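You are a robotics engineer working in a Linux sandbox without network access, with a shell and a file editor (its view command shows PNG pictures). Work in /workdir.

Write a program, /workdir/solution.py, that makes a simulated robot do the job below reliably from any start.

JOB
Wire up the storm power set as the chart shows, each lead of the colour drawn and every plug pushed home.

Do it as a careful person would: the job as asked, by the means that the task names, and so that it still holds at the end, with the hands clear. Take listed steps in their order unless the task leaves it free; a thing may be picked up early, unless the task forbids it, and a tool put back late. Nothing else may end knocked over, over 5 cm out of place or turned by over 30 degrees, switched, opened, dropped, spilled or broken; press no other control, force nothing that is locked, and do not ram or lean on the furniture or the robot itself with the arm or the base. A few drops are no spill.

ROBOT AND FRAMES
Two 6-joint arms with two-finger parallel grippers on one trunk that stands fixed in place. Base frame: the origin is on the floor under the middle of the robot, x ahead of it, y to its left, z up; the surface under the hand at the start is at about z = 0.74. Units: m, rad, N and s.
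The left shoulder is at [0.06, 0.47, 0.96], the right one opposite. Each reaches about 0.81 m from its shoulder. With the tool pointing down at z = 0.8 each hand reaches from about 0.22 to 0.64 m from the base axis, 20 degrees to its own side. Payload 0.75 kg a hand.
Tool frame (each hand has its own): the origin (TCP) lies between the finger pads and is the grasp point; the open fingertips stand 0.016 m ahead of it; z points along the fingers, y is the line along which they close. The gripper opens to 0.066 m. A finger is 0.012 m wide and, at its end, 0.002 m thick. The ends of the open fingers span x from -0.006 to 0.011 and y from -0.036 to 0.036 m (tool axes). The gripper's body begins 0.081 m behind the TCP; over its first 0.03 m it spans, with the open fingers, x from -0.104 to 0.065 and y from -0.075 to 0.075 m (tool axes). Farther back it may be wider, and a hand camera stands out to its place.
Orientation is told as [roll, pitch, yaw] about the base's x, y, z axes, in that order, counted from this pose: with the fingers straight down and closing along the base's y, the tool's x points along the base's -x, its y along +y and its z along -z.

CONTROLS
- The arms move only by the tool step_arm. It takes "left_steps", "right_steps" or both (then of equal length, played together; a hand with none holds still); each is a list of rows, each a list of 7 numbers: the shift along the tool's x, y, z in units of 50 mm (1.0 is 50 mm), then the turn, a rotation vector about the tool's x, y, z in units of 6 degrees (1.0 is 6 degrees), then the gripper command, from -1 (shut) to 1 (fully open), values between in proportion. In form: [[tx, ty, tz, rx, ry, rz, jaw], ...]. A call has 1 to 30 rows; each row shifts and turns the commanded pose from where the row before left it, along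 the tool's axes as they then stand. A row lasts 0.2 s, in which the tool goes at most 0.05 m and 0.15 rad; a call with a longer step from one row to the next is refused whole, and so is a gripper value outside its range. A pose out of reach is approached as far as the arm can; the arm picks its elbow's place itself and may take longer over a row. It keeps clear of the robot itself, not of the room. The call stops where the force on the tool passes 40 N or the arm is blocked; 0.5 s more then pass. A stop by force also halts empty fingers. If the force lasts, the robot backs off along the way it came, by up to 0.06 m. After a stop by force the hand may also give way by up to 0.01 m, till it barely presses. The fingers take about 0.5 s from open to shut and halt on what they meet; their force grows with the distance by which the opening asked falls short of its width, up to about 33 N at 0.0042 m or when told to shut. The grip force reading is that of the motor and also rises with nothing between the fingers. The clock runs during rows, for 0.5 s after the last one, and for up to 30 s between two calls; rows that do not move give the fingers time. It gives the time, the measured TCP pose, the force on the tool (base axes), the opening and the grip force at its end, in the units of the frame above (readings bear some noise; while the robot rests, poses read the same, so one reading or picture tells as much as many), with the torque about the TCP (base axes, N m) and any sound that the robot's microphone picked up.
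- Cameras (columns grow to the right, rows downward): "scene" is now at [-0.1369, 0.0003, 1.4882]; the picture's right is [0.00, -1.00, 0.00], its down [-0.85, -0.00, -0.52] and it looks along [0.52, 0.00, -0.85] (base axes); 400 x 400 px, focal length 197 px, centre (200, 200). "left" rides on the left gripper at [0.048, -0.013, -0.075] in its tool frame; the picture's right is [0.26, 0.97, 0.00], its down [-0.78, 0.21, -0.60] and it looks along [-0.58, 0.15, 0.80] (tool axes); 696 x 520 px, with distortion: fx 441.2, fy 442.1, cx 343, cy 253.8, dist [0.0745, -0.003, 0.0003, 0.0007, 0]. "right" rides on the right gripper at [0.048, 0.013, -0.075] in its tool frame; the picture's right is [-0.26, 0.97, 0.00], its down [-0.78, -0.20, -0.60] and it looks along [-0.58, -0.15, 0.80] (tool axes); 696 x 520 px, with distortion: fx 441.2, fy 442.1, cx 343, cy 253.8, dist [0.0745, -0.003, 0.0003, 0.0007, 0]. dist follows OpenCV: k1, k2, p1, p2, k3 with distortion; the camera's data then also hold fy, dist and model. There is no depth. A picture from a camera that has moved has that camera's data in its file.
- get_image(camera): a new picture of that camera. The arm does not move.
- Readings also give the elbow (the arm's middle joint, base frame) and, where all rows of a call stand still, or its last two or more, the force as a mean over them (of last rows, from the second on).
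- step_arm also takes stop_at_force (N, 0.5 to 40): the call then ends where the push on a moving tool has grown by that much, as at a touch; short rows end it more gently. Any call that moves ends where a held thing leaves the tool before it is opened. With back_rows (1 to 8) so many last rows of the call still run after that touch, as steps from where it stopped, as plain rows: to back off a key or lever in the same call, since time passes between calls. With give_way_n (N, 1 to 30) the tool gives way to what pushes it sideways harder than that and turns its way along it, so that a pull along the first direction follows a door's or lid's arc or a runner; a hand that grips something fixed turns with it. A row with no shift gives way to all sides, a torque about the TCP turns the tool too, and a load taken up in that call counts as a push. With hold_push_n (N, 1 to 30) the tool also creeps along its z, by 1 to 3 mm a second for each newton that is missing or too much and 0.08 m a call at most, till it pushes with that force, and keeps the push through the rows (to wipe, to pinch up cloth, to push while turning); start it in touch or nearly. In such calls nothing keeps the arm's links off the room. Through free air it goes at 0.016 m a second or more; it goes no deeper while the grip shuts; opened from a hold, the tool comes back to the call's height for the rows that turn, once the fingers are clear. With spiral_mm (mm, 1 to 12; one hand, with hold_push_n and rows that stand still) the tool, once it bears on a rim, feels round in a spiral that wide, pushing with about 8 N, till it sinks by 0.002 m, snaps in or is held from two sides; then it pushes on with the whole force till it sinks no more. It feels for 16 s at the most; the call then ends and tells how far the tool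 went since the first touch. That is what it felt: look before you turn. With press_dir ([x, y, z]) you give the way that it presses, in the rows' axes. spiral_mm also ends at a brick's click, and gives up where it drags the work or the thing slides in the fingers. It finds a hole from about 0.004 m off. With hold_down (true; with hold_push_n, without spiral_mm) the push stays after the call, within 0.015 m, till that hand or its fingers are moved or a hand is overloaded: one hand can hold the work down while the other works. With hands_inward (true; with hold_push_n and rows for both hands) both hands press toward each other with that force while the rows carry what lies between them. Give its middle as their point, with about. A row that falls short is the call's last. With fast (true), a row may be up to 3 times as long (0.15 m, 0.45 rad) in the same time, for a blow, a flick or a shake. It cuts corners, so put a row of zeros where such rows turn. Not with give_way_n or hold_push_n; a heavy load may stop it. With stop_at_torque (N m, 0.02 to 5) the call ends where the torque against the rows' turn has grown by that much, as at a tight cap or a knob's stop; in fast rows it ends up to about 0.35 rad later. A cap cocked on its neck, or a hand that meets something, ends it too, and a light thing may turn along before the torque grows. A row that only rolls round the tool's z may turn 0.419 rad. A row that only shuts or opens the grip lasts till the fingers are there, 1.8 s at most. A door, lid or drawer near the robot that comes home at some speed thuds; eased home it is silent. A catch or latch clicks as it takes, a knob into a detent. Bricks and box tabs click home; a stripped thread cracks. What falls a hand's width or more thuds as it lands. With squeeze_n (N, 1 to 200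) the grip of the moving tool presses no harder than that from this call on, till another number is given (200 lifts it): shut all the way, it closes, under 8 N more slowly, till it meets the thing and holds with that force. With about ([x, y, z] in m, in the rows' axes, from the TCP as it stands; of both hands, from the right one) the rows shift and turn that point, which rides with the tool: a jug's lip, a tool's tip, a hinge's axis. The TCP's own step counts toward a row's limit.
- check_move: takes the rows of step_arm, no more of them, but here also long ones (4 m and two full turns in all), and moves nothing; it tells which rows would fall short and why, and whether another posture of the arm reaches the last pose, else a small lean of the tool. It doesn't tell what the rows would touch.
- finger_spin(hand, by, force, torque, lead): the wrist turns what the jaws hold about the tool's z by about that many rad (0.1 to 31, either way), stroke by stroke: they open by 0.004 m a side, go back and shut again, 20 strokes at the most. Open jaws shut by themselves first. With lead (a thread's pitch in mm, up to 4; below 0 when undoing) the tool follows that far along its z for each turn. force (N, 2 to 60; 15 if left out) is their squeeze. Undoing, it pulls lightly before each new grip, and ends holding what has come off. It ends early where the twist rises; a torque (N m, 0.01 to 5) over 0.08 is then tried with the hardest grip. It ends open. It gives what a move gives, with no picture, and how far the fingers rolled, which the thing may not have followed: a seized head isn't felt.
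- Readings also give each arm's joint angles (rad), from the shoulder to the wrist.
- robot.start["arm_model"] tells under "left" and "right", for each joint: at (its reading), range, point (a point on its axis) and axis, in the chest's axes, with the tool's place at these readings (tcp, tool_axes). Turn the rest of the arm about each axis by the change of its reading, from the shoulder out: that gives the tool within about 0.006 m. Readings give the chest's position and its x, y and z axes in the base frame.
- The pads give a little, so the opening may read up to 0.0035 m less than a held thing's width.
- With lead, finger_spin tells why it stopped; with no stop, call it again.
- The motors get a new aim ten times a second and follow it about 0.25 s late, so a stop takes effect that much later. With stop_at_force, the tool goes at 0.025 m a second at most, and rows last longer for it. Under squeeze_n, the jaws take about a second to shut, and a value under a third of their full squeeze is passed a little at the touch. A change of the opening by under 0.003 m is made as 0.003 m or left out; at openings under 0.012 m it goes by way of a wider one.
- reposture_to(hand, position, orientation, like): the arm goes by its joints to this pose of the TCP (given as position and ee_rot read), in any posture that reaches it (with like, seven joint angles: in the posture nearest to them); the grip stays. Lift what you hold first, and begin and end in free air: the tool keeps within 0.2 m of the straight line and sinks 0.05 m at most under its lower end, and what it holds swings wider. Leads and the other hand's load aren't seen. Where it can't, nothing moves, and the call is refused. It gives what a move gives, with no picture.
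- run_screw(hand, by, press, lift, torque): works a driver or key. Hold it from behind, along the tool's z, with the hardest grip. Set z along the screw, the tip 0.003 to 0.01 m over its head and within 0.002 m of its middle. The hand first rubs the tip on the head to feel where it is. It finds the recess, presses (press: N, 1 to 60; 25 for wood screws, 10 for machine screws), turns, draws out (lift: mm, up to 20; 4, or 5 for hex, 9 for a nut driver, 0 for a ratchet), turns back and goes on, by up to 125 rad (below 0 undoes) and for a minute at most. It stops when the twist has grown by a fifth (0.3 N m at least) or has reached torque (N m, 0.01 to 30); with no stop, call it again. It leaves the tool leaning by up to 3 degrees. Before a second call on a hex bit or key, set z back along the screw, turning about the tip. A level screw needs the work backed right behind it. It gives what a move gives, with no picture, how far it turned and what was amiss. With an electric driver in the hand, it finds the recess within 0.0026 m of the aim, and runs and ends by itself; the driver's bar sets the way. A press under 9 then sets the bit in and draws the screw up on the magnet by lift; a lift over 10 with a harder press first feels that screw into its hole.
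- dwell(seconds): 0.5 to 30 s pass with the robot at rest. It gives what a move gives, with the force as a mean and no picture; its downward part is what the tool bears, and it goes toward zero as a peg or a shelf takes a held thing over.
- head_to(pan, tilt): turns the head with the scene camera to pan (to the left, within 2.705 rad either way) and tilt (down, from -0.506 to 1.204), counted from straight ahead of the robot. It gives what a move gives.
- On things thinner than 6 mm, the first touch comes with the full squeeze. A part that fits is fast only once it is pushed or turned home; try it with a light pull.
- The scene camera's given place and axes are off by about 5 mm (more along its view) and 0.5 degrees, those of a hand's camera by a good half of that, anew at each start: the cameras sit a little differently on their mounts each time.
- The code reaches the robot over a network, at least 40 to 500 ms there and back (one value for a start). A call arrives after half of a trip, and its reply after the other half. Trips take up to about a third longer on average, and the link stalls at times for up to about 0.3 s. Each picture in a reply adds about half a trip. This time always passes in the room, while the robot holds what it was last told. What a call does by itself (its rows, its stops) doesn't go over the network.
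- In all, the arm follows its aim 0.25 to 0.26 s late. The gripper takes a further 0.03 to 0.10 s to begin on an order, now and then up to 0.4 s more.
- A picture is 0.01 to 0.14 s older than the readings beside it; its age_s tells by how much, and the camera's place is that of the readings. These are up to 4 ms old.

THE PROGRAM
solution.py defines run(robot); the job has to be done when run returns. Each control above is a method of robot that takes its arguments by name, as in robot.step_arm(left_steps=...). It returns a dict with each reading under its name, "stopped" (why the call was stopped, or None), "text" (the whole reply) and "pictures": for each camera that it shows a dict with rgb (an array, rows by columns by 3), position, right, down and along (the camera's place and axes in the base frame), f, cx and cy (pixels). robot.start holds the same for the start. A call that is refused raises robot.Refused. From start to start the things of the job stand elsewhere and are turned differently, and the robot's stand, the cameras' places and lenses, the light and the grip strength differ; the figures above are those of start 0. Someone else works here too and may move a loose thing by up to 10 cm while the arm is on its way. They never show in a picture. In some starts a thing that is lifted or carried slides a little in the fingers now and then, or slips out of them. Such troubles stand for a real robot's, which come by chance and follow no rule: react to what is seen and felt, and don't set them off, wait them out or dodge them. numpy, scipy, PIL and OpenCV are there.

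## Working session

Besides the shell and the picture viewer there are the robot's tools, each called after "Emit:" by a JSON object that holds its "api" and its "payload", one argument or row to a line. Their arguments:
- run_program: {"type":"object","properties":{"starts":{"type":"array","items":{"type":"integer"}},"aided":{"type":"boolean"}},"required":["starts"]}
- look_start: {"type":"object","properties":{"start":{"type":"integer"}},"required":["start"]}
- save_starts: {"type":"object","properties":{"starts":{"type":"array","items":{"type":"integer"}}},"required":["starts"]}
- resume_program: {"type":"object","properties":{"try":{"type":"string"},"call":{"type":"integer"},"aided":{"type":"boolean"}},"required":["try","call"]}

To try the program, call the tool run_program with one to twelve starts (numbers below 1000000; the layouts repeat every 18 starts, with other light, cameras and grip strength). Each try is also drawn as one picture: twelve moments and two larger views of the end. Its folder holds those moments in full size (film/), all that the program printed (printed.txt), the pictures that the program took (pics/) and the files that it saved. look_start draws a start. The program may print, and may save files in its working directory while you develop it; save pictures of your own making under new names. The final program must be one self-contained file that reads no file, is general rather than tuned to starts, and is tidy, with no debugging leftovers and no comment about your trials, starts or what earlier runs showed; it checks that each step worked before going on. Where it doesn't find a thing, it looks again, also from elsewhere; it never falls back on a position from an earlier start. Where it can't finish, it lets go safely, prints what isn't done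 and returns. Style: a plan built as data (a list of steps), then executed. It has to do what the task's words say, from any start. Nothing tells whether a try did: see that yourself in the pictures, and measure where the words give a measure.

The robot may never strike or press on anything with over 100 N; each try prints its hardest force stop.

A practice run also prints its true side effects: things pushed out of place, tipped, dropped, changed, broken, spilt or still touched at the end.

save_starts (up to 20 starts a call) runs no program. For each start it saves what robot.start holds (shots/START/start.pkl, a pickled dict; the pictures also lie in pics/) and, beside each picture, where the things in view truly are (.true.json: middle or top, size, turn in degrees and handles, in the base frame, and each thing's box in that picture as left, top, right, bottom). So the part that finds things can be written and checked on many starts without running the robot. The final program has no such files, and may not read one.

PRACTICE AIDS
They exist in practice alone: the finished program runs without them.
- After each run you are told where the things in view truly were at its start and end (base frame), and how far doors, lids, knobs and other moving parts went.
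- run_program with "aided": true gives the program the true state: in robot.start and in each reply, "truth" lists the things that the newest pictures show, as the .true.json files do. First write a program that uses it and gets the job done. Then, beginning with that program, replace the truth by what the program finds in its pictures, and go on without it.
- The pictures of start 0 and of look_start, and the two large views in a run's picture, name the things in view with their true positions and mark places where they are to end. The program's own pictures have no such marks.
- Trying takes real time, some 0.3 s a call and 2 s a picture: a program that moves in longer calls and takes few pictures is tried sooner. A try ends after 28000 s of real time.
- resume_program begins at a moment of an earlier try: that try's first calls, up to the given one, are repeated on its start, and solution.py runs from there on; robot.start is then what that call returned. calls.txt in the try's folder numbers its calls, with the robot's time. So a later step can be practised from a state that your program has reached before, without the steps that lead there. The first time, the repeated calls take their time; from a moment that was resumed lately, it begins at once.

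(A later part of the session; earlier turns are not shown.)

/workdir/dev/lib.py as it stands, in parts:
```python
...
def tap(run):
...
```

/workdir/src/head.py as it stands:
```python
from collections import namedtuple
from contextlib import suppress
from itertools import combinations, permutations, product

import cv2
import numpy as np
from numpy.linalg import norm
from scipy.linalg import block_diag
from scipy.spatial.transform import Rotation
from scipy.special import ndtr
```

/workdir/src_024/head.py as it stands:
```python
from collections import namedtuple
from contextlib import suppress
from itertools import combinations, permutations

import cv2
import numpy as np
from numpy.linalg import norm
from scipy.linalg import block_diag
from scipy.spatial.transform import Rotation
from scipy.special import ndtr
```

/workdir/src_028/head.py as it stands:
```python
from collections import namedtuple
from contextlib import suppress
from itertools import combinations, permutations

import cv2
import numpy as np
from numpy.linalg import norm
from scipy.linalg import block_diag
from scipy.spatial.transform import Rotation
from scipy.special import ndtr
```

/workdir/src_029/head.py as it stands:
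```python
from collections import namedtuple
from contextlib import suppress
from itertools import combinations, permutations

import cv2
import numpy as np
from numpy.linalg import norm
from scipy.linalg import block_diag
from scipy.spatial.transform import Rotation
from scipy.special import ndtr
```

Emit:
{"api": "run_program", "payload": {
  "starts": [120,121,122,123,124,125,126,127,130,134,135,137],
  "aided": true
}}

```text
start 120: the program ran to its end; ended at 892 s after 463 calls; force stops 0; side effects: none; picture: runs/030_start120/film.png
truly, at the start (base frame, m): red lead middle [0.288, 0.216, 0.742]; red plug middle [0.343, 0.087, 0.746], turned -167.0 degrees; red plug middle [0.296, 0.076, 0.746], turned -167.0 degrees; green lead middle [0.365, -0.155, 0.742]; green plug middle [0.311, -0.05, 0.746], turned 15.0 degrees; green plug middle [0.358, -0.038, 0.746], turned 15.0 degrees; black lead middle [0.367, 0.248, 0.742]; black plug middle [0.461, 0.144, 0.746], turned -147.0 degrees; black plug middle [0.421, 0.119, 0.746], turned -147.0 degrees; red lead middle [0.435, -0.474, 0.742]; red plug middle [0.457, -0.335, 0.746], turned 1.0 degrees; white lead middle [0.436, -0.106, 0.742]; white plug middle [0.482, -0.214, 0.746], turned -169.0 degrees; white plug middle [0.435, -0.223, 0.746], turned -169.0 degrees; black lead middle [0.306, -0.394, 0.742]; black plug middle [0.291, -0.255, 0.746], turned -4.0 degrees
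truly, at the end (base frame, m): red lead middle [0.425, 0.157, 0.76]; red plug middle [0.533, 0.305, 0.78], turned -90.0 degrees; green lead middle [0.427, -0.219, 0.76]; black lead middle [0.426, 0.124, 0.769]; black plug middle [0.534, 0.265, 0.78], turned -90.0 degrees; red lead middle [0.424, -0.314, 0.757]; red plug middle [0.534, -0.465, 0.78], turned -90.0 degrees; white lead middle [0.489, 0.037, 0.775]; black lead middle [0.423, -0.353, 0.758]; black plug middle [0.534, -0.505, 0.78], turned -90.0 degrees
All twelve plugs are home.

start 121: the program ran to its end; ended at 916 s after 488 calls; force stops 2, the hardest at 43 N; side effects: none; picture: runs/030_start121/film.png
truly, at the start (base frame, m): red lead middle [0.244, 0.241, 0.742]; green lead middle [0.301, -0.234, 0.742]; black lead middle [0.469, 0.162, 0.742]; black plug middle [0.463, 0.019, 0.746], turned 144.0 degrees; black plug middle [0.424, 0.048, 0.746], turned 144.0 degrees; red lead middle [0.4, -0.469, 0.742]; red plug middle [0.376, -0.331, 0.746], turned 0.0 degrees; red plug middle [0.424, -0.331, 0.746], turned 0.0 degrees; white lead middle [0.444, -0.108, 0.742]; white plug middle [0.465, -0.224, 0.746], turned 178.0 degrees; white plug middle [0.417, -0.222, 0.746], turned 178.0 degrees; black lead middle [0.312, -0.49, 0.742]; black plug middle [0.337, -0.352, 0.746], turned -1.0 degrees; wiring chart middle [0.763, -0.202, 0.918], turned -103.0 degrees
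truly, at the end (base frame, m): red lead middle [0.374, 0.155, 0.756]; red plug middle [0.484, 0.305, 0.78], turned -90.0 degrees; green lead middle [0.389, -0.231, 0.771]; black lead middle [0.382, 0.136, 0.757]; black plug middle [0.484, 0.265, 0.78], turned -90.0 degrees; red lead middle [0.389, -0.343, 0.759]; white lead middle [0.411, 0.025, 0.768]; black lead middle [0.373, -0.357, 0.758]; black plug middle [0.484, -0.505, 0.78], turned -90.0 degrees
All twelve plugs are home.

start 122: the program ran to its end; ended at 846 s after 526 calls; force stops 0; side effects: none; picture: runs/030_start122/film.png
truly, at the start (base frame, m): red lead middle [0.324, 0.218, 0.742]; red plug middle [0.352, 0.08, 0.746], turned -178.0 degrees; red plug middle [0.304, 0.079, 0.746], turned -178.0 degrees; green lead middle [0.307, -0.151, 0.742]; green plug middle [0.295, -0.034, 0.746], turned -6.0 degrees; green plug middle [0.343, -0.04, 0.746], turned -6.0 degrees; black lead middle [0.492, 0.181, 0.742]; black plug middle [0.498, 0.038, 0.746], turned 162.0 degrees; black plug middle [0.453, 0.053, 0.746], turned 162.0 degrees; red lead middle [0.43, -0.395, 0.742]; red plug middle [0.394, -0.259, 0.746], turned 5.0 degrees; red plug middle [0.442, -0.255, 0.746], turned 5.0 degrees; white lead middle [0.414, -0.01, 0.742]; white plug middle [0.486, -0.103, 0.746], turned -154.0 degrees; white plug middle [0.442, -0.124, 0.746], turned -154.0 degrees; black lead middle [0.307, -0.447, 0.742]
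truly, at the end (base frame, m): red lead middle [0.429, 0.159, 0.757]; red plug middle [0.534, 0.305, 0.78], turned -90.0 degrees; green lead middle [0.428, -0.218, 0.76]; black lead middle [0.465, 0.129, 0.763]; black plug middle [0.534, 0.265, 0.78], turned -90.0 degrees; red lead middle [0.431, -0.323, 0.76]; red plug middle [0.534, -0.465, 0.78], turned -90.0 degrees; white lead middle [0.469, 0.034, 0.762]; black lead middle [0.423, -0.353, 0.759]; black plug middle [0.534, -0.505, 0.78], turned -90.0 degrees
All twelve plugs are home.

start 123: the program ran to its end; ended at 760 s after 455 calls; force stops 0; side effects: none; picture: runs/030_start123/film.png
truly, at the start (base frame, m): red lead middle [0.339, 0.24, 0.742]; red plug middle [0.353, 0.102, 0.746], turned 180.0 degrees; red plug middle [0.305, 0.103, 0.746], turned 175.0 degrees; green lead middle [0.347, -0.225, 0.742]; green plug middle [0.314, -0.142, 0.746], turned 27.0 degrees; green plug middle [0.357, -0.12, 0.746], turned 27.0 degrees; black lead middle [0.405, 0.246, 0.744]; black plug middle [0.494, 0.137, 0.746], turned -153.0 degrees; black plug middle [0.452, 0.114, 0.746], turned -155.0 degrees; red lead middle [0.516, -0.424, 0.742]; red plug middle [0.463, -0.312, 0.746], turned 38.0 degrees; red plug middle [0.5, -0.282, 0.746], turned 38.0 degrees; white lead middle [0.508, -0.085, 0.742]; white plug middle [0.509, -0.203, 0.746], turned 165.0 degrees; white plug middle [0.463, -0.191, 0.746], turned 165.0 degrees; black lead middle [0.343, -0.433, 0.742]
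truly, at the end (base frame, m): red lead middle [0.425, 0.153, 0.757]; red plug middle [0.534, 0.305, 0.78], turned -90.0 degrees; green lead middle [0.436, -0.204, 0.757]; black lead middle [0.433, 0.14, 0.758]; black plug middle [0.534, 0.265, 0.78], turned -90.0 degrees; red lead middle [0.46, -0.32, 0.756]; red plug middle [0.534, -0.465, 0.78], turned -90.0 degrees; white lead middle [0.468, 0.023, 0.77]; black lead middle [0.423, -0.353, 0.757]; black plug middle [0.534, -0.505, 0.78], turned -90.0 degrees
All twelve plugs are home.

start 124: the program ran to its end; ended at 1113 s after 597 calls; force stops 1, the hardest at 40 N; side effects: none; picture: runs/030_start124/film.png
truly, at the start (base frame, m): red lead middle [0.267, 0.188, 0.74]; green lead middle [0.344, -0.21, 0.742]; green plug middle [0.369, -0.095, 0.746], turned 0.0 degrees; black lead middle [0.497, 0.237, 0.742]; black plug middle [0.512, 0.095, 0.746], turned 165.0 degrees; black plug middle [0.466, 0.107, 0.746], turned 165.0 degrees; red lead middle [0.519, -0.378, 0.742]; red plug middle [0.479, -0.252, 0.746], turned 22.0 degrees; red plug middle [0.524, -0.234, 0.746], turned 22.0 degrees; white lead middle [0.482, 0.001, 0.742]; white plug middle [0.479, -0.116, 0.746], turned 166.0 degrees; white plug middle [0.432, -0.105, 0.746], turned 166.0 degrees; black lead middle [0.317, -0.458, 0.742]; black plug middle [0.314, -0.318, 0.746], turned -9.0 degrees; black plug middle [0.362, -0.325, 0.746], turned -9.0 degrees
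truly, at the end (base frame, m): red lead middle [0.425, 0.154, 0.757]; red plug middle [0.534, 0.305, 0.78], turned -90.0 degrees; green lead middle [0.428, -0.223, 0.761]; black lead middle [0.452, 0.114, 0.759]; black plug middle [0.534, 0.265, 0.78], turned -90.0 degrees; red lead middle [0.458, -0.319, 0.76]; red plug middle [0.533, -0.465, 0.78], turned -90.0 degrees; white lead middle [0.464, 0.026, 0.769]; black lead middle [0.422, -0.353, 0.759]; black plug middle [0.533, -0.505, 0.78], turned -90.0 degrees
Step calibrate failed: the left camera doesn't find the sockets
All twelve plugs are home.

start 125: the program ran to its end; ended at 889 s after 445 calls; force stops 0; side effects: none; picture: runs/030_start125/film.png
truly, at the start (base frame, m): red lead middle [0.41, 0.355, 0.742]; green lead middle [0.35, 0.014, 0.742]; black lead middle [0.522, 0.367, 0.772]; black plug middle [0.496, 0.239, 0.746], turned 156.0 degrees; black plug middle [0.452, 0.258, 0.746], turned 156.0 degrees; red lead middle [0.472, -0.324, 0.742]; red plug middle [0.411, -0.204, 0.746], turned 27.0 degrees; red plug middle [0.453, -0.182, 0.746], turned 27.0 degrees; white lead middle [0.465, 0.142, 0.742]; white plug middle [0.429, 0.03, 0.746], turned 150.0 degrees; white plug middle [0.388, 0.054, 0.746], turned 150.0 degrees; black lead middle [0.344, -0.26, 0.742]; black plug middle [0.346, -0.119, 0.746], turned -11.0 degrees; black plug middle [0.394, -0.128, 0.746], turned -11.0 degrees
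truly, at the end (base frame, m): red lead middle [0.435, 0.306, 0.77]; red plug middle [0.533, 0.455, 0.78], turned -90.0 degrees; green lead middle [0.427, -0.066, 0.76]; black lead middle [0.446, 0.274, 0.771]; black plug middle [0.533, 0.415, 0.78], turned -90.0 degrees; red lead middle [0.436, -0.19, 0.76]; black lead middle [0.423, -0.207, 0.759]
All twelve plugs are home.

start 126: the program ran to its end; ended at 1506 s after 760 calls; force stops 0; side effects: none; picture: runs/030_start126/film.png
truly, at the start (base frame, m): red lead middle [0.294, 0.379, 0.742]; red plug middle [0.364, 0.258, 0.746], turned -160.0 degrees; red plug middle [0.319, 0.241, 0.746], turned -160.0 degrees; green lead middle [0.433, -0.106, 0.746]; green plug middle [0.434, 0.009, 0.746], turned -13.0 degrees; black lead middle [0.476, 0.289, 0.742]; black plug middle [0.473, 0.145, 0.746], turned 159.0 degrees; black plug middle [0.428, 0.163, 0.746], turned 159.0 degrees; red lead middle [0.52, -0.404, 0.742]; red plug middle [0.479, -0.284, 0.746], turned 30.0 degrees; red plug middle [0.521, -0.26, 0.746], turned 30.0 degrees; white lead middle [0.4, -0.034, 0.742]; white plug middle [0.463, -0.133, 0.746], turned -159.0 degrees; white plug middle [0.418, -0.15, 0.746], turned -159.0 degrees; black lead middle [0.352, -0.366, 0.742]; black plug middle [0.303, -0.234, 0.746], turned 11.0 degrees
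truly, at the end (base frame, m): red lead middle [0.435, 0.258, 0.757]; red plug middle [0.533, 0.1, 0.78], turned -89.0 degrees; green lead middle [0.446, -0.072, 0.759]; green plug middle [0.527, 0.069, 0.753], turned -52.0 degrees; green plug middle [0.53, -0.215, 0.781], turned -90.0 degrees; black lead middle [0.471, 0.246, 0.758]; black plug middle [0.534, 0.06, 0.78], turned -89.0 degrees; red lead middle [0.45, -0.21, 0.759]; red plug middle [0.534, -0.06, 0.78], turned -90.0 degrees; white lead middle [0.454, 0.13, 0.763]; white plug middle [0.53, 0.215, 0.78], turned -90.0 degrees; white plug middle [0.529, 0.022, 0.78], turned -96.0 degrees; black lead middle [0.423, -0.253, 0.758]; black plug middle [0.534, -0.1, 0.78], turned -90.0 degrees
Step connect failed: the green plug lies out of reach
Step connect failed: 
Step connect failed: 
Step connect failed: 
Step connect failed: 
Not done: no plug is home in FAN.

start 127: the program ran to its end; ended at 846 s after 491 calls; force stops 0; side effects: none; picture: runs/030_start127/film.png
truly, at the start (base frame, m): red lead middle [0.258, 0.387, 0.742]; green lead middle [0.297, -0.097, 0.742]; black lead middle [0.393, 0.376, 0.742]; black plug middle [0.419, 0.238, 0.746], turned -179.0 degrees; red lead middle [0.397, -0.321, 0.742]; red plug middle [0.391, -0.182, 0.746], turned -7.0 degrees; red plug middle [0.438, -0.187, 0.746], turned -7.0 degrees; white lead middle [0.454, 0.127, 0.742]; white plug middle [0.444, 0.009, 0.746], turned 158.0 degrees; white plug middle [0.399, 0.027, 0.746], turned 158.0 degrees; black lead middle [0.239, -0.284, 0.742]; wiring chart middle [0.724, -0.111, 0.918], turned -75.0 degrees
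truly, at the end (base frame, m): red lead middle [0.378, 0.259, 0.758]; red plug middle [0.484, 0.405, 0.78], turned -90.0 degrees; green lead middle [0.377, -0.12, 0.761]; black lead middle [0.382, 0.231, 0.762]; black plug middle [0.484, 0.365, 0.78], turned -90.0 degrees; red lead middle [0.375, -0.221, 0.757]; black lead middle [0.373, -0.253, 0.758]
All twelve plugs are home.

start 130: the program ran to its end; ended at 911 s after 540 calls; force stops 0; side effects: none; picture: runs/030_start130/film.png
truly, at the start (base frame, m): red lead middle [0.31, 0.305, 0.742]; red plug middle [0.336, 0.167, 0.746], turned -179.0 degrees; red plug middle [0.288, 0.167, 0.746], turned -179.0 degrees; green lead middle [0.367, -0.073, 0.742]; green plug middle [0.334, 0.039, 0.746], turned 5.0 degrees; green plug middle [0.382, 0.043, 0.746], turned 5.0 degrees; black lead middle [0.485, 0.256, 0.742]; black plug middle [0.497, 0.116, 0.746], turned 175.0 degrees; black plug middle [0.449, 0.12, 0.746], turned 175.0 degrees; red lead middle [0.438, -0.387, 0.742]; red plug middle [0.405, -0.251, 0.746], turned 4.0 degrees; red plug middle [0.453, -0.248, 0.746], turned 4.0 degrees; white lead middle [0.429, -0.01, 0.742]; white plug middle [0.459, -0.121, 0.746], turned -173.0 degrees; white plug middle [0.411, -0.127, 0.746], turned -173.0 degrees; black lead middle [0.309, -0.407, 0.742]
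truly, at the end (base frame, m): red lead middle [0.424, 0.204, 0.761]; red plug middle [0.534, 0.355, 0.78], turned -90.0 degrees; green lead middle [0.427, -0.168, 0.76]; black lead middle [0.457, 0.175, 0.766]; black plug middle [0.534, 0.315, 0.78], turned -90.0 degrees; red lead middle [0.445, -0.297, 0.757]; white lead middle [0.461, 0.082, 0.767]; black lead middle [0.426, -0.308, 0.756]; black plug middle [0.533, -0.455, 0.78], turned -90.0 degrees
All twelve plugs are home.

start 134: the program ran to its end; ended at 953 s after 574 calls; force stops 2, the hardest at 40 N; side effects: none; picture: runs/030_start134/film.png
truly, at the start (base frame, m): red lead middle [0.363, 0.342, 0.742]; red plug middle [0.279, 0.229, 0.746], turned 153.0 degrees; green lead middle [0.316, 0.024, 0.742]; green plug middle [0.329, 0.141, 0.746], turned 5.0 degrees; black lead middle [0.446, 0.295, 0.742]; black plug middle [0.433, 0.155, 0.746], turned 157.0 degrees; black plug middle [0.388, 0.173, 0.746], turned 157.0 degrees; red lead middle [0.336, -0.36, 0.743]; red plug middle [0.397, -0.231, 0.746], turned -32.0 degrees; red plug middle [0.433, -0.263, 0.746], turned -31.0 degrees; white lead middle [0.407, 0.031, 0.742]; white plug middle [0.438, -0.082, 0.746], turned -176.0 degrees; white plug middle [0.39, -0.085, 0.746], turned -177.0 degrees; black lead middle [0.289, -0.42, 0.743]; black plug middle [0.281, -0.283, 0.746], turned -6.0 degrees; black plug middle [0.329, -0.283, 0.747], turned -9.0 degrees
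truly, at the end (base frame, m): red lead middle [0.396, 0.202, 0.763]; red plug middle [0.483, 0.355, 0.78], turned -90.0 degrees; green lead middle [0.382, -0.163, 0.756]; black lead middle [0.381, 0.137, 0.762]; black plug middle [0.483, 0.315, 0.78], turned -90.0 degrees; red lead middle [0.433, -0.273, 0.766]; white lead middle [0.412, 0.075, 0.767]; black lead middle [0.433, -0.304, 0.763]
All twelve plugs are home.

start 135: the program ran to its end; ended at 1065 s after 536 calls; force stops 1, the hardest at 40 N; side effects: none; picture: runs/030_start135/film.png
truly, at the start (base frame, m): red lead middle [0.316, 0.347, 0.742]; green lead middle [0.334, -0.123, 0.755]; green plug middle [0.338, -0.028, 0.746], turned -10.0 degrees; black lead middle [0.487, 0.382, 0.742]; black plug middle [0.48, 0.239, 0.746], turned 156.0 degrees; black plug middle [0.436, 0.258, 0.746], turned 156.0 degrees; red lead middle [0.511, -0.393, 0.742]; white lead middle [0.504, -0.023, 0.742]; white plug middle [0.502, -0.14, 0.746], turned 168.0 degrees; white plug middle [0.455, -0.129, 0.746], turned 168.0 degrees; black lead middle [0.315, -0.323, 0.742]; black plug middle [0.315, -0.182, 0.746], turned -10.0 degrees; black plug middle [0.362, -0.19, 0.746], turned -10.0 degrees
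truly, at the end (base frame, m): red lead middle [0.425, 0.256, 0.759]; red plug middle [0.534, 0.405, 0.78], turned -90.0 degrees; green lead middle [0.435, -0.135, 0.769]; black lead middle [0.434, 0.242, 0.76]; black plug middle [0.534, 0.365, 0.78], turned -90.0 degrees; red lead middle [0.44, -0.241, 0.759]; black lead middle [0.423, -0.254, 0.757]; black plug middle [0.534, -0.405, 0.78], turned -90.0 degrees
All twelve plugs are home.

start 137: the program ran to its end; ended at 889 s after 458 calls; force stops 0; side effects: none; picture: runs/030_start137/film.png
truly, at the start (base frame, m): red lead middle [0.268, 0.325, 0.74]; red plug middle [0.344, 0.207, 0.746], turned -157.0 degrees; red plug middle [0.3, 0.188, 0.746], turned -157.0 degrees; green lead middle [0.307, -0.137, 0.742]; green plug middle [0.311, -0.02, 0.746], turned -14.0 degrees; green plug middle [0.358, -0.031, 0.746], turned -14.0 degrees; black lead middle [0.468, 0.363, 0.742]; black plug middle [0.45, 0.221, 0.746], turned 153.0 degrees; black plug middle [0.407, 0.243, 0.746], turned 153.0 degrees; red lead middle [0.478, -0.36, 0.742]; red plug middle [0.4, -0.244, 0.746], turned 24.0 degrees; red plug middle [0.443, -0.224, 0.746], turned 24.0 degrees; white lead middle [0.412, 0.01, 0.742]; white plug middle [0.497, -0.07, 0.746], turned -145.0 degrees; white plug middle [0.458, -0.098, 0.746], turned -145.0 degrees; black lead middle [0.338, -0.367, 0.742]
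truly, at the end (base frame, m): red lead middle [0.423, 0.255, 0.759]; red plug middle [0.534, 0.405, 0.78], turned -90.0 degrees; green lead middle [0.429, -0.123, 0.761]; black lead middle [0.432, 0.241, 0.76]; black plug middle [0.534, 0.365, 0.78], turned -90.0 degrees; red lead middle [0.452, -0.254, 0.762]; white lead middle [0.454, 0.126, 0.766]; black lead middle [0.423, -0.258, 0.759]
All twelve plugs are home.
```

```bash
cd /workdir; sed -i "s/'isn.t where':'gone'/&/; s/AB={/AB={\"sit well\":'UNSOUND','held back':'HELDBACK','too far':'SHIFTED',/" dev/sm.py; python3 dev/sm.py 030
```

```text
== 120 
  SUN-@114 [solar -] [SUN-]
  SUN+@226 [solar +] [SUN+]
  LAMP@319 [LAMP] lay nogrip224 [lamp]
  BAT+@514 [battery +] gone293 s1 [BAT+]
  BAT-@638 [battery -] [BAT-]
  FAN@740 [fan] gone418 s1 [FAN]
  REVIEW@887 
  END [] 891.7
== 121 
  SUN-@110 lay [solar -] [SUN-]
  SUN+@268 [solar +] [SUN+]
  LAMP@374 [LAMP] nogrip227 s1 [lamp]
  BAT+@503 [battery +] gone292 s1 [BAT+]
  FAN@615 [fan] [FAN]
  BAT-@720 STOP391 STOP405 [battery -] [BAT-]
  REVIEW@912 
  END [] 916.2
== 122 
  SUN-@99 [solar -] [SUN-]
  SUN+@209 [solar +] [SUN+]
  LAMP@291 [LAMP] lay lay [lamp]
  BAT+@465 [battery +] [BAT+]
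  FAN@553 [fan] [FAN]
  BAT-@644 [battery -] [BAT-]
  REVIEW@739 again(LAMP)475 POP495 [LAMP]
  REVIEW@842 
  END [] 845.6
== 123 
  SUN-@96 [solar -] [SUN-]
  SUN+@190 [solar +] [SUN+]
  LAMP@278 [LAMP] lay [lamp]
  BAT+@426 [battery +] gone280 s1 [BAT+]
  BAT-@539 [battery -] [BAT-]
  FAN@636 [fan] [FAN]
  REVIEW@755 
  END [] 759.5
== 124  FAILED the left camera doesn't find the sockets12
  SUN-@128 STOP64 [solar -] STOP107 lay [SUN-]
  SUN+@379 [solar +] [SUN+]
  LAMP@466 [LAMP] lay nogrip300 miss334 miss344 NOGO345 lay [lamp]
  BAT+@734 lay [battery +] gone432 gone434 s1 [BAT+]
  FAN@886 [fan] [FAN]
  BAT-@986 [battery -] [BAT-]
  REVIEW@1109 
  END [] 1112.9
== 125 
  SUN-@106 lay [solar -] [SUN-]
  SUN+@269 [solar +] gone155 s1 [SUN+]
  LAMP@398 [LAMP] [lamp]
  BAT+@515 [battery +] [BAT+]
  BAT-@625 [battery -] [BAT-]
  FAN@729 [fan] gone399 s1 [FAN]
  REVIEW@884 
  END [] 888.8
== 126 
  SUN-@113 [solar -] gone76 gone79 s1 [SUN-]
  SUN+@237 [solar +] [SUN+]
  LAMP@323 lay [LAMP] [lamp]
  BAT+@450 miss276 [battery +] [BAT+]
  FAN@561 UNSOUND341 lay lay miss407 miss420 [fan] gone440 s2 nogrip459 s6 REACH478 s6 REACH494 s14 REACH533 s6 REACH549 s6 REACH565 REACH565
  BAT-@1083 [battery -] [BAT-]
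  FAN@1214 s15 REACH687 s12 gone723 s12 s
  REVIEW@1506 
  END ['FAN'] 1506.1
== 127 
  SUN-@112 [solar -] gone76 s1 [SUN-]
  SUN+@227 [solar +] [SUN+]
  LAMP@334 STOP189 [lamp] s1 lay miss274 [LAMP]
  BAT+@512 [battery +] [BAT+]
  BAT-@612 [battery -] [BAT-]
  FAN@702 [fan] gone444 s1 [FAN]
  REVIEW@842 
  END [] 845.7
== 130 
  SUN-@108 [solar -] [SUN-]
  SUN+@218 [solar +] [SUN+]
  LAMP@311 [LAMP] lay [lamp]
  BAT+@456 [battery +] gone289 s1 [BAT+]
  FAN@562 [fan] gone351 s1 [FAN]
  BAT-@677 miss411 miss420 miss429 miss438 miss447 miss456 NOGO457 lay [battery -] [BAT-]
  REVIEW@907 
  END [] 911.3
== 134 
  SUN-@98 [solar -] [SUN-]
  LAMP@200 [LAMP] [lamp]
  BAT+@299 miss194 miss212 NOGO213 lay [battery +] [BAT+]
  FAN@476 THUD299 STOP299 [fan] gone334 s1 SHIFTED358 lay [FAN]
  SUN+@664 lay [solar +] [SUN+]
  BAT-@802 gone492 [battery -] [BAT-]
  REVIEW@949 
  END [] 953.1
== 135 
  SUN-@127 [solar -] [SUN-]
  SUN+@245 [solar +] [SUN+]
  LAMP@351 lay [LAMP] lay [lamp]
  BAT+@549 [battery +] [BAT+]
  BAT-@664 UNSOUND341 lay [battery -] s1 [BAT-]
  FAN@828 [fan] [FAN]
  REVIEW@942 again(BAT+)490 POP505 [BAT+]
  REVIEW@1061 
  END [] 1065.3
== 137 
  SUN-@115 [solar -] lay [SUN-]
  SUN+@269 [solar +] [SUN+]
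  LAMP@378 [LAMP] [lamp]
  BAT+@481 [battery +] lay [BAT+]
  FAN@627 [fan] [FAN]
  BAT-@736 [battery -] [BAT-]
  REVIEW@884 
  END [] 889.0
```

```bash
cd /workdir; cat > dev/lg.sh <<'EOF'
#!/bin/bash
awk -F'[][]' -v a=${3:-0} -v b=${4:-99999} '$2>=a && $2<=b' /workdir/runs/$1_start$2/log.txt | tr -s ' ' | cut -c1-${W:-140}
EOF
dev/lg.sh 030 126 325 480 | grep -vE "push| at |socket" | head -90; cat dev/v1.py
```

```text
[326] near right [ 0.64 -0.1 0. ] barrel 0.60 moved 69 turn 2.94 [-82.72 62.06 -33.54] -92.0
[326] direct inf relay 2.94
[329] near left [0.6 0.1 0. ] barrel 0.70 moved 12 turn 0.24 [-71.56 66.77 -32.66] -78.0
[329] landings [(-24, 497), (-16, 394), (-8, 314), (0, 298), (8, 319), (16, 273), (24, 270)]
[329] crowded True 0.024 345.0 131.0
[335] lower [2.47 0.23 3.49] [-7.6 10.5 9.5]
[337] down [ 0.46 -5.84 3.99 -9.08 -11.29 -7. ] [ 5.4 -6.2 -1.9]
[338] gentle 12.2 11.2
[339] width 12.0 ['barrel'] 30.1
[341] held 0.27 [-2.92 -0.33 -3.89] [0.03 8.69 1.1 ] w 12.0
[341] TROUBLE the green plug doesn't sit well in the fingers
[341] lay down [-110. 120. -33.5] -78.0 (0.6, 0, 0.0)
[346] lower [3.35 0.12 4.86] [-4.6 6.5 7.7]
[348] choose [('0.89 0.6', 'barrel', array([-112., 6.]), 'fan'), ('0.80 0.4', 'barrel', array([-110., 120.]), 'FAN')]
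[348] ===== fan
[351] near right [0.64 0. 0. ] barrel 0.87 moved 50 turn 2.59 [-92.82 51.76 -32.18] -71.0
[351] direct inf relay 2.70
[354] near left [0.6 0. 0. ] barrel 0.72 moved 2 turn 0.02 [-91.08 51.8 -33.18] -72.0
[354] landings [(-24, 255), (-16, 252), (-8, 213), (0, 140), (8, 87), (16, 54), (24, 41)]
[354] crowded True 0.024 80.0 30.0
[360] lower [1.9 0.43 2.99] [-6.8 7.7 8.2]
[362] down [ 0.57 -1.84 3.26 -3.51 -13.9 -3.74] [ 5.1 -4.8 -3.6]
[363] gentle 12.5 8.3
[364] width 12.0 ['barrel'] 29.8
[366] held 0.80 [-1.38 -1.03 -2.19] [-0.35 -0.25 -0.42] w 12.0
[366] for fan cost inf roll 0.00
[366] lay down [-150. -80. -33.5] -15.0 (0.6, 0, 0.0)
[371] lower [-0.03 -0.38 1.62] [-4.5 9.3 4.6]
[373] ===== fan
[376] near right [0.64 0. 0. ] barrel 0.85 moved 5 turn 0.11 [-153.41 -83.13 -30.94] -21.0
[376] crowded False 0 0.0 0.0
[381] lower [-1.11 0.32 0.46] [-2.1 -5.8 2.7]
[381] down [-1.11 0.32 0.46 -2.52 0.12 -0.79] [-2.1 -5.8 2.7]
[382] gentle 12.5 9.0
[383] width 12.0 ['barrel'] 30.0
[385] held 0.58 [10.18 -2.1 -2.06] [ 0.38 -2.56 -1.26] w 12.0
[385] for fan cost 0.00 roll 0.00
[389] held 0.62 [-0.66 -0.64 -0.77] [-1. 2.75 -2. ] w 12.0
[391] held 0.59 [-0.87 0.4 0.94] [-0.28 -1. -1.81] w 12.0
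[393] enter [-3.61 -1.23 -0.25] [0. 0.]
[407] MISSED fan
[410] held 0.64 [-8.94 0.44 0.14] [ 0.46 3.47 -4.04] w 12.0
[412] enter [-3.44 -0.45 0.03] [0. 0.]
[420] MISSED fan
[423] held 0.66 [2.18 0.31 3.65] [-0.2 -8.95 -1.47] w 12.0
[425] enter [-4.59 -0.51 -0.76] [ 0. -0.]
[437] in fan
[437] choose [('0.80 0.4', 'barrel', array([-110., 120.]), 'FAN')]
[437] ===== FAN
[440] TROUBLE the green plug isn't where it was
[443] search ('FAN', 'fan') 0 0 []
[446] search ('FAN', 'fan') 0 0.15 ['0.69']
[446] choose [('0.69 2.9', 'barrel', array([-33., 97.]), 'FAN')]
[446] ===== FAN
[446] direct 2.91 relay inf
[448] near left [ 0.43 -0.3 -0.3 ] barrel 0.72 moved 6 turn 0.05 [-36.29 96.17 -29.61] 62.0
[448] direct 2.72 relay 4.03
[450] near left [ 0.35 -0.3 -0.3 ] barrel 0.70 moved 1 turn 0.01 [-35.95 96.12 -30.5 ] 63.0
[450] landings [(-24, 289), (0, 70)]
[450] crowded True 0.0 81.0 108.0
[456] lower [-0.85 -2.75 3.92] [-10.3 6.8 7.3]
[456] down [-0.85 -2.75 3.92 -2.71 -4.04 -1.78] [-10.3 6.8 7.3]
[457] gentle 10.9 1.2
[458] width 4.4 [] 1.8
[459] TROUBLE the fingers didn't close on the green plug alone
[464] search ('FAN', 'fan') 0 0 []
[467] search ('FAN', 'fan') 0 0.15 ['0.61']
[470] search ('FAN', 'fan') 0 -0.15 ['0.61']
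[473] search ('FAN', 'fan') 0 0.3 ['0.61']
[476] search ('FAN', 'fan') 0 -0.3 ['0.61']
[478] search ('FAN', 'fan') 0.7 0 ['0.61']
[478] choose [('0.61 4.0', 'barrel', array([-11., 69.]), 'FAN')]
[478] ===== FAN
[478] direct inf relay inf
[478] TROUBLE the green plug lies out of reach
[480] search ('FAN', 'fan') 0 0 ['0.54']
# v1.py run:n,n,.. run:n.. -> montage of looks with found plugs
from lib import *
ims=[]; k=float(os.environ.get('K',0.62))
for a in sys.argv[1:]:
    run,ns=a.split(':'); run=run.replace('s','_start') if 'start' not in run else run; T,L=looks(run)
    for n in map(int,ns.split(',')):
        n=max(m for m in L if m<=n); v=getview(run,L[n]); im=v.rgb.copy()
        for e in T:
            if e['n']==n and e['tag']=='found':
                for p in e['plugs']: draw(im,v,Plug(*p))
                if 'wanted' in e: cv2.circle(im,tuple(map(int,v.project(middle(Plug(*e['wanted']))))),5,(255,0,255),-1)
        im=cv2.resize(im[::-1,::-1],None,fx=k,fy=k,interpolation=cv2.INTER_AREA); cv2.putText(im,'%s %d'%(run,n),(2,14),0,.5,(255,255,0)); ims.append(im)
show(ims,int(os.environ.get('C',3)))
```

```bash
cd /workdir; dev/lg.sh 030 126 318 326; rm -f v/a.png; K=0.7 python3 dev/v1.py 030s126:326,329,341,351,354,376,385,440,446,450,459,478
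```

```text
[318] push 2 [ 9.63 -0.22 0.27] [-0.02 0.52 -0.2 ] [-16.46 -12.22 3.98] False
[319] push 10 [11. -0.1 0.15] [-0.01 0.63 -0.18] [-22.41 -11.13 2.76] False
[320] push 15 [11.51 -0.21 0.2 ] [-0.11 0.52 -0.12] [-20.01 -5.68 1.41] False
[321] push 19 [15.24 -0.28 0.36] [ 0.27 -0.03 0.21] [-18.31 -1.31 -2.45] True
[324] in BAT+
[324] ##### connect (Lead(colour='green', ends=('FAN', 'fan'), side=0),) 561.9
[324] choose [('0.90 0.9', 'barrel', array([-65., -5.]), 'fan'), ('0.89 0.2', 'barrel', array([-112., 6.]), 'FAN')]
[324] ===== fan
[326] near right [ 0.64 -0.1 0. ] barrel 0.60 moved 69 turn 2.94 [-82.72 62.06 -33.54] -92.0
[326] direct inf relay 2.94
```

View /workdir/v/a.png

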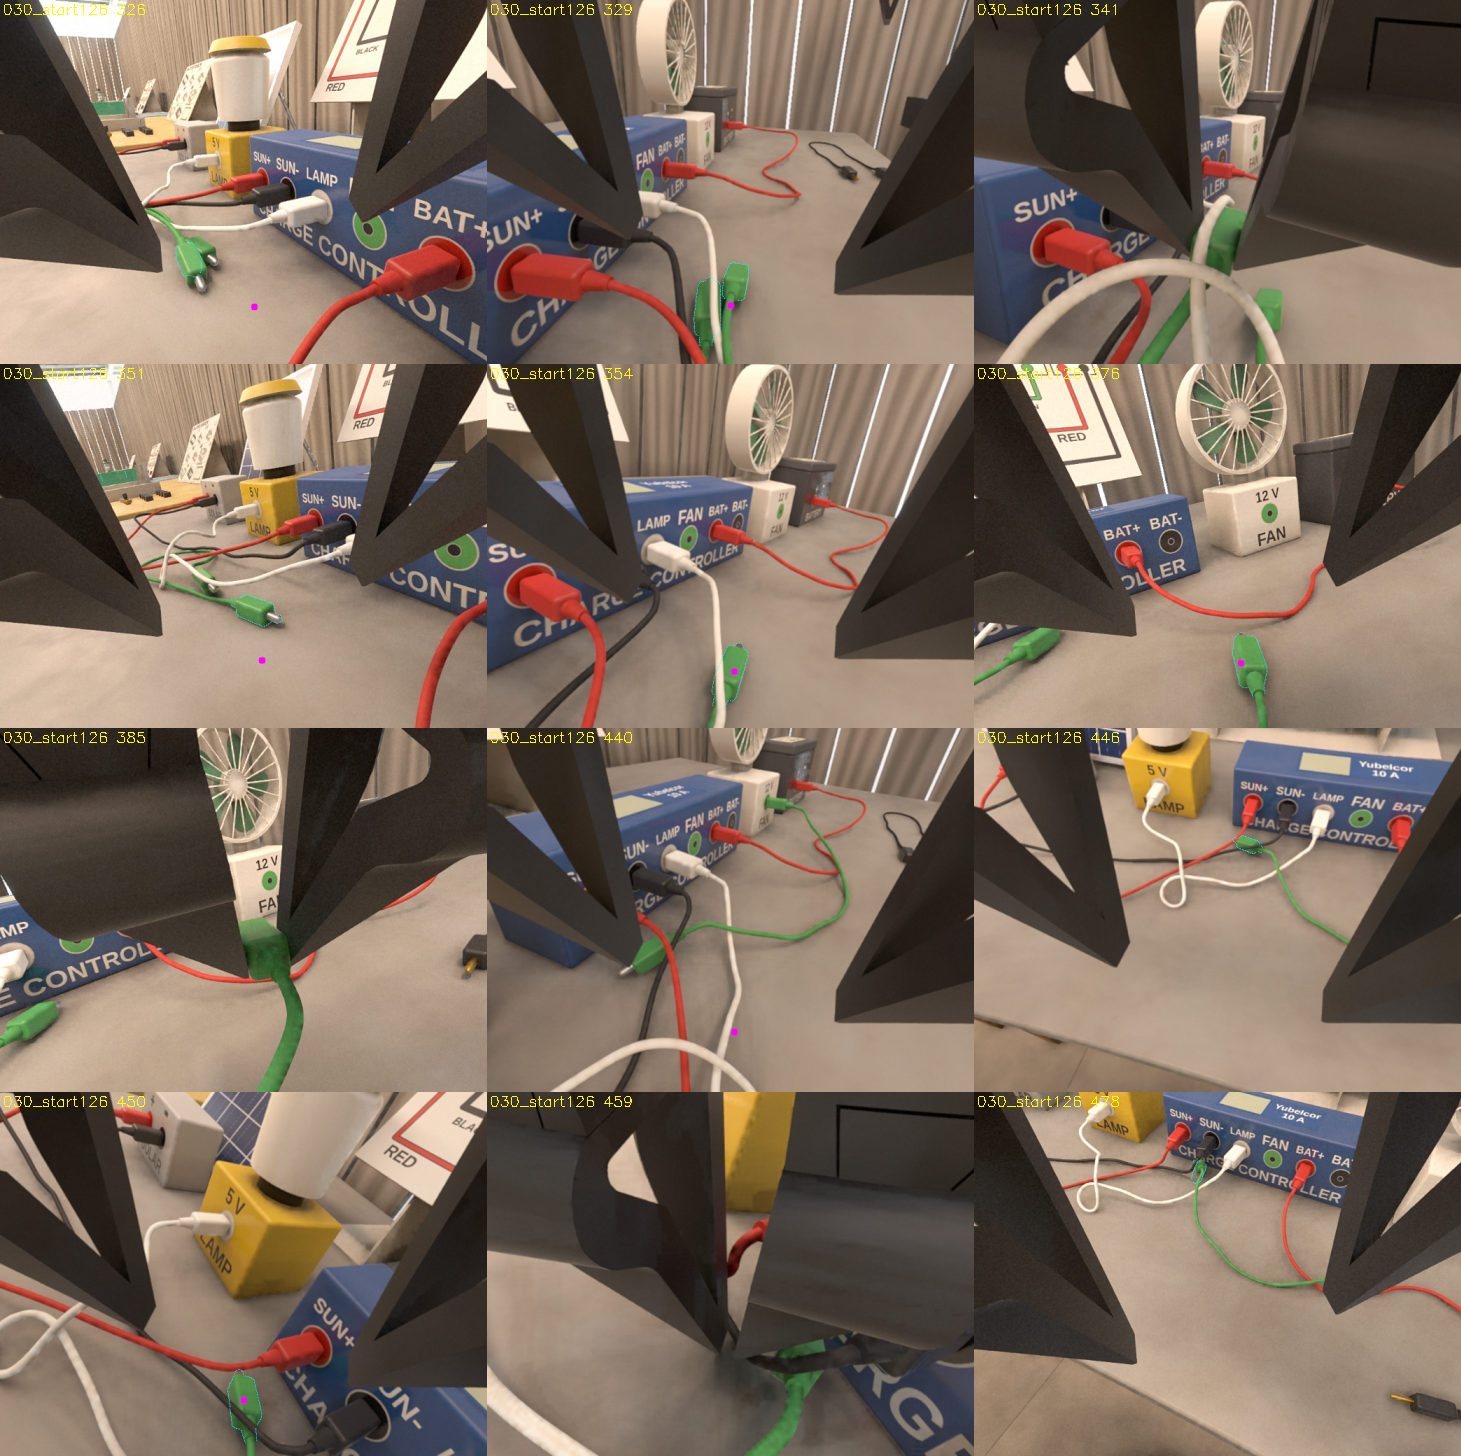

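```bash
cd /workdir; for a in "121 380 406" "124 50 66" "124 96 108" "127 178 192" "134 284 300"; do echo "== $a"; W=170 dev/lg.sh 030 $a | grep -vE "socket|  at "; done; grep -n "stopped\|force" runs/030_start135/calls.txt | grep -i "stop" | head
```

```text
== 121 380 406
[380] push 26 [10.89 -1.05 0.05] [-0.1 -0.04 0.45] [-23.43 -1.82 -1.07] True
[383] in FAN
[383] ##### connect (Lead(colour='black', ends=('BAT-', 'battery -'), side=-1),) 720.4
[383] choose [('0.96 0.2', 'banana', array([-158., -257.]), 'battery -'), ('0.96 0.2', 'banana', array([-206., -257.]), 'BAT-')]
[383] ===== battery -
[385] near right [0.27 0. 0. ] banana 0.81 moved 2 turn 0.01 [-158.76 -255.56 -33.87] 89.0
[385] landings [(-24, 277), (-16, 139), (-8, 20), (0, 5), (8, 29), (16, 51), (24, 54)]
[385] crowded True 0.0 117.0 27.0
[391] TROUBLE the right arm stopped: stopped in row 3 (right hand): the force on the tool passed its limit at 43 N (the readings are from after the stop); the commanded p
[395] choose [('0.81 0.2', 'banana', array([-159., -256.]), 'battery -'), ('0.96 0.2', 'banana', array([-206., -257.]), 'BAT-')]
[395] ===== battery -
[397] near right [0.27 0.1 0. ] banana 0.73 moved 39 turn 0.13 [-174.9 -232.48 -34.62] 81.0
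[399] near right [0.27 0. 0. ] banana 0.70 moved 5 turn 0.01 [-173.57 -229.73 -38.1 ] 82.0
[399] landings [(-24, 485), (-16, 319), (-8, 84), (0, 7), (8, 16), (16, 56), (24, 165)]
[399] crowded True 0.0 97.0 30.0
[405] TROUBLE the right arm stopped: stopped in row 4 (right hand): the force on the tool passed its limit at 40 N (the readings are from after the stop); the commanded p
== 124 50 66
[53] ##### connect (Lead(colour='black', ends=('SUN-', 'solar -'), side=1),) 128.8
[53] choose [('0.86 3.2', 'banana', array([-28., 200.]), 'solar -'), ('0.91 1.2', 'banana', array([-75., 212.]), 'SUN-')]
[53] ===== solar -
[53] direct 3.23 relay 3.67
[56] near left [0.27 0.45 0.3 ] banana 0.91 moved 2 turn 0.02 [-29.67 199.87 -32.2 ] -103.0
[56] landings [(0, 0), (8, 45), (16, 119), (24, 130)]
[56] crowded True 0.0 0.0 55.0
[62] lower [2.04 0.06 3.9 ] [-3.5 2.6 4.5]
[62] down [ 2.04 0.06 3.9 -7.87 -8.39 0.24] [-3.5 2.6 4.5]
[63] gentle 15.2 7.9
[64] TROUBLE the left arm stopped: stopped in row 4 (left hand): the held thing left the tool; the commanded pose is now the measured one
== 124 96 108
[97] in solar -
[97] choose [('0.92 3.8', 'banana', array([-27., 193.]), 'SUN-')]
[97] ===== SUN-
[97] direct 3.79 relay 3.73
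[99] near left [ 0.4 -0.2 2.84] banana 0.93 moved 5 turn 0.09 [-28.41 198.19 -33.21] -92.0
[99] landings [(0, 0), (8, 30)]
[99] crowded True 0.0 0.0 43.0
[105] lower [ 1.43 -4.11 7.41] [ 3.3 -4.7 6.3]
[105] down [ 1.43 -4.11 7.41 -10.84 -15.34 -10.64] [ 3.3 -4.7 6.3]
[106] gentle 14.8 8.2
[107] TROUBLE the left arm stopped: stopped in row 3 (left hand): the held thing left the tool; the commanded pose is now the measured one
== 127 178 192
[179] in SUN+
[179] ##### connect (Lead(colour='white', ends=('LAMP', 'lamp'), side=0),) 334.3
[179] choose [('0.90 0.2', 'usb', array([-92., 27.]), 'LAMP'), ('0.91 2.0', 'barrel', array([-52., 7.]), 'lamp')]
[179] ===== LAMP
[181] near left [0.35 0.1 0. ] usb 0.94 moved 5 turn 0.00 [-96.24 27.51 -33.83] -112.0
[181] crowded False 0 0.0 0.0
[186] lower [1.34 0.01 2.25] [-5.8 7.5 6.8]
[186] down [ 1.34 0.01 2.25 -3.78 1.01 1.16] [-5.8 7.5 6.8]
[187] gentle 15.4 9.3
[188] width 14.7 ['usb'] 33.3
[189] TROUBLE the left arm stopped: stopped in row 6 (left hand): the held thing left the tool; the commanded pose is now the measured one
== 134 284 300
[285] in BAT+
[285] ##### connect (Lead(colour='green', ends=('FAN', 'fan'), side=0),) 476.7
[285] choose [('0.88 0.6', 'barrel', array([-160., 192.]), 'fan'), ('0.87 0.2', 'barrel', array([-208., 187.]), 'FAN')]
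[285] ===== fan
[287] near right [0.64 0. 0. ] barrel 0.82 moved 8 turn 0.01 [-166.57 188.88 -32.94] 96.0
[287] landings [(-24, 400), (-16, 479), (-8, 320), (0, 11), (8, 19), (16, 144)]
[287] crowded True 0.0 92.0 66.0
[293] lower [ 9.58 1.11 11.67] [-2.2 -9.4 9. ]
[295] down [ 4.08 -0.97 2.48 1.11 -7.13 -2.18] [2.8 0.9 7.4]
[296] gentle 13.1 9.2
[297] width 11.9 ['barrel'] 23.9
[297] draw back
[299] HEARD thud
[299] TROUBLE the right arm stopped: stopped in row 6 (right hand): the held thing left the tool; the commanded pose is now the measured one
```

```bash
cd /workdir; cat > dev/t74.py <<'EOF'
# calls with stops: print the reply
from lib import *
for d in sorted(glob.glob(f'/workdir/runs/{sys.argv[1]}_start*')):
    r=os.path.basename(d); T=tap(r)
    for e in T:
        if e['tag']=='call' and e['reply'].get('stopped'):
            h='left' if 'left_steps' in e['k'] or e['k'].get('hand')=='left' else 'right'; R=e['reply']; rows=np.array(e['k'].get(h+'_steps',[[0]*7]))
            print(r[9:],e['n'],R['stopped'][:90],'| F',R[h+'_contact_force'],'w',R[h+'_grip_width'],'p',R[h+'_position'],'rows',len(rows),rows[:,:3].sum(0)*50,rows[-1,6].round(2),R.get('heard'))
EOF
python3 dev/t74.py 030; python3 dev/t74.py 029; rm -f v/a.png; K=0.7 python3 dev/v1.py 030s121:385,397,399,412 030s124:56,99 030s127:181,195 030s134:287
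```

```text
121 391 stopped in row 3 (right hand): the force on the tool passed its limit at 43 N (the reading | F [-2.0, -0.7, 6.8] w 0.017 p [0.3391, -0.3622, 0.7689] rows 3 [ 1.64  7.89 18.96] -0.48 None
121 405 stopped in row 4 (right hand): the force on the tool passed its limit at 40 N (the reading | F [0.5, 1.9, 4.1] w 0.0173 p [0.3228, -0.3301, 0.7686] rows 4 [-3.29 -5.33 15.92] -0.48 None
124 13 stopped (left hand): the force on the tool passed its limit at 40 N (the readings are from | F [-7.2, 3.0, -0.8] w 0.066 p [0.5311, 0.178, 0.8753] rows 1 [0 0 0] 0 None
124 64 stopped in row 4 (left hand): the held thing left the tool; the commanded pose is now the  | F [-1.8, 2.0, 0.5] w 0.0099 p [0.5045, 0.1077, 0.7743] rows 4 [-10.17   9.28 -23.06] -0.73 None
124 107 stopped in row 3 (left hand): the held thing left the tool; the commanded pose is now the  | F [-5.2, 4.7, -0.2] w 0.0112 p [0.5058, 0.0862, 0.7662] rows 3 [  3.55  -2.2  -10.98] -0.73 None
127 189 stopped in row 6 (left hand): the held thing left the tool; the commanded pose is now the  | F [-1.7, 2.1, -0.6] w 0.0048 p [0.4018, 0.0632, 0.8259] rows 6 [  0.46   4.48 -98.21] -0.85 None
134 193 stopped in row 3 (right hand): the force on the tool passed its limit at 40 N (the reading | F [-9.1, -1.2, 6.1] w 0.0119 p [0.479, -0.4145, 0.7925] rows 3 [-2.59 -0.25 -1.12] -0.85 None
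134 211 stopped in row 3 (right hand): the force on the tool passed its limit at 40 N (the reading | F [-8.2, -2.2, 6.2] w 0.0119 p [0.4795, -0.4143, 0.7926] rows 3 [-2.59 -0.23 -1.12] -0.85 None
134 299 stopped in row 6 (right hand): the held thing left the tool; the commanded pose is now the | F [1.2, 1.6, -1.1] w 0.0037 p [0.3391, 0.0596, 0.8256] rows 6 [  2.5   -0.07 -78.48] -0.85 thud
135 503 stopped in row 3 (right hand): the force on the tool passed its limit at 40 N (the reading | F [5.5, 5.8, 6.7] w 0.0122 p [0.5311, -0.0585, 0.7947] rows 3 [-5.39 -2.75 -1.02] -0.85 None
114 113 stopped in row 1 (left hand): the force on the tool passed its limit at 40 N (the readings | F [-1.4, 1.8, -0.3] w 0.0068 p [0.3115, 0.0772, 0.7646] rows 3 [0. 0. 0.] -0.85 None
115 182 stopped in row 3 (left hand): the force on the tool passed its limit at 40 N (the readings | F [5.1, -6.9, -0.5] w 0.015 p [0.5158, 0.017, 0.8033] rows 3 [-6.6   5.17  0.96] -0.85 None
117 130 stopped in row 1 (left hand): the arm was blocked; the commanded pose is now the measured  | F [-2.3, -5.9, 0.2] w 0.0123 p [0.4972, 0.388, 0.7876] rows 3 [-6.62  2.87  0.93] -0.85 None
118 558 stopped in row 11 (right hand): the held thing left the tool; the commanded pose is now th | F [-0.7, -0.8, -0.4] w 0.0058 p [0.4008, -0.2054, 0.8312] rows 11 [ 94.74 279.71 -29.41] -0.85 thud
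119 379 stopped in row 3 (right hand): the held thing left the tool; the commanded pose is now the | F [-3.0, -2.2, 0.1] w 0.0054 p [0.4448, -0.0685, 0.8253] rows 5 [ 79.97 -18.09 -63.02] -0.85 None
```

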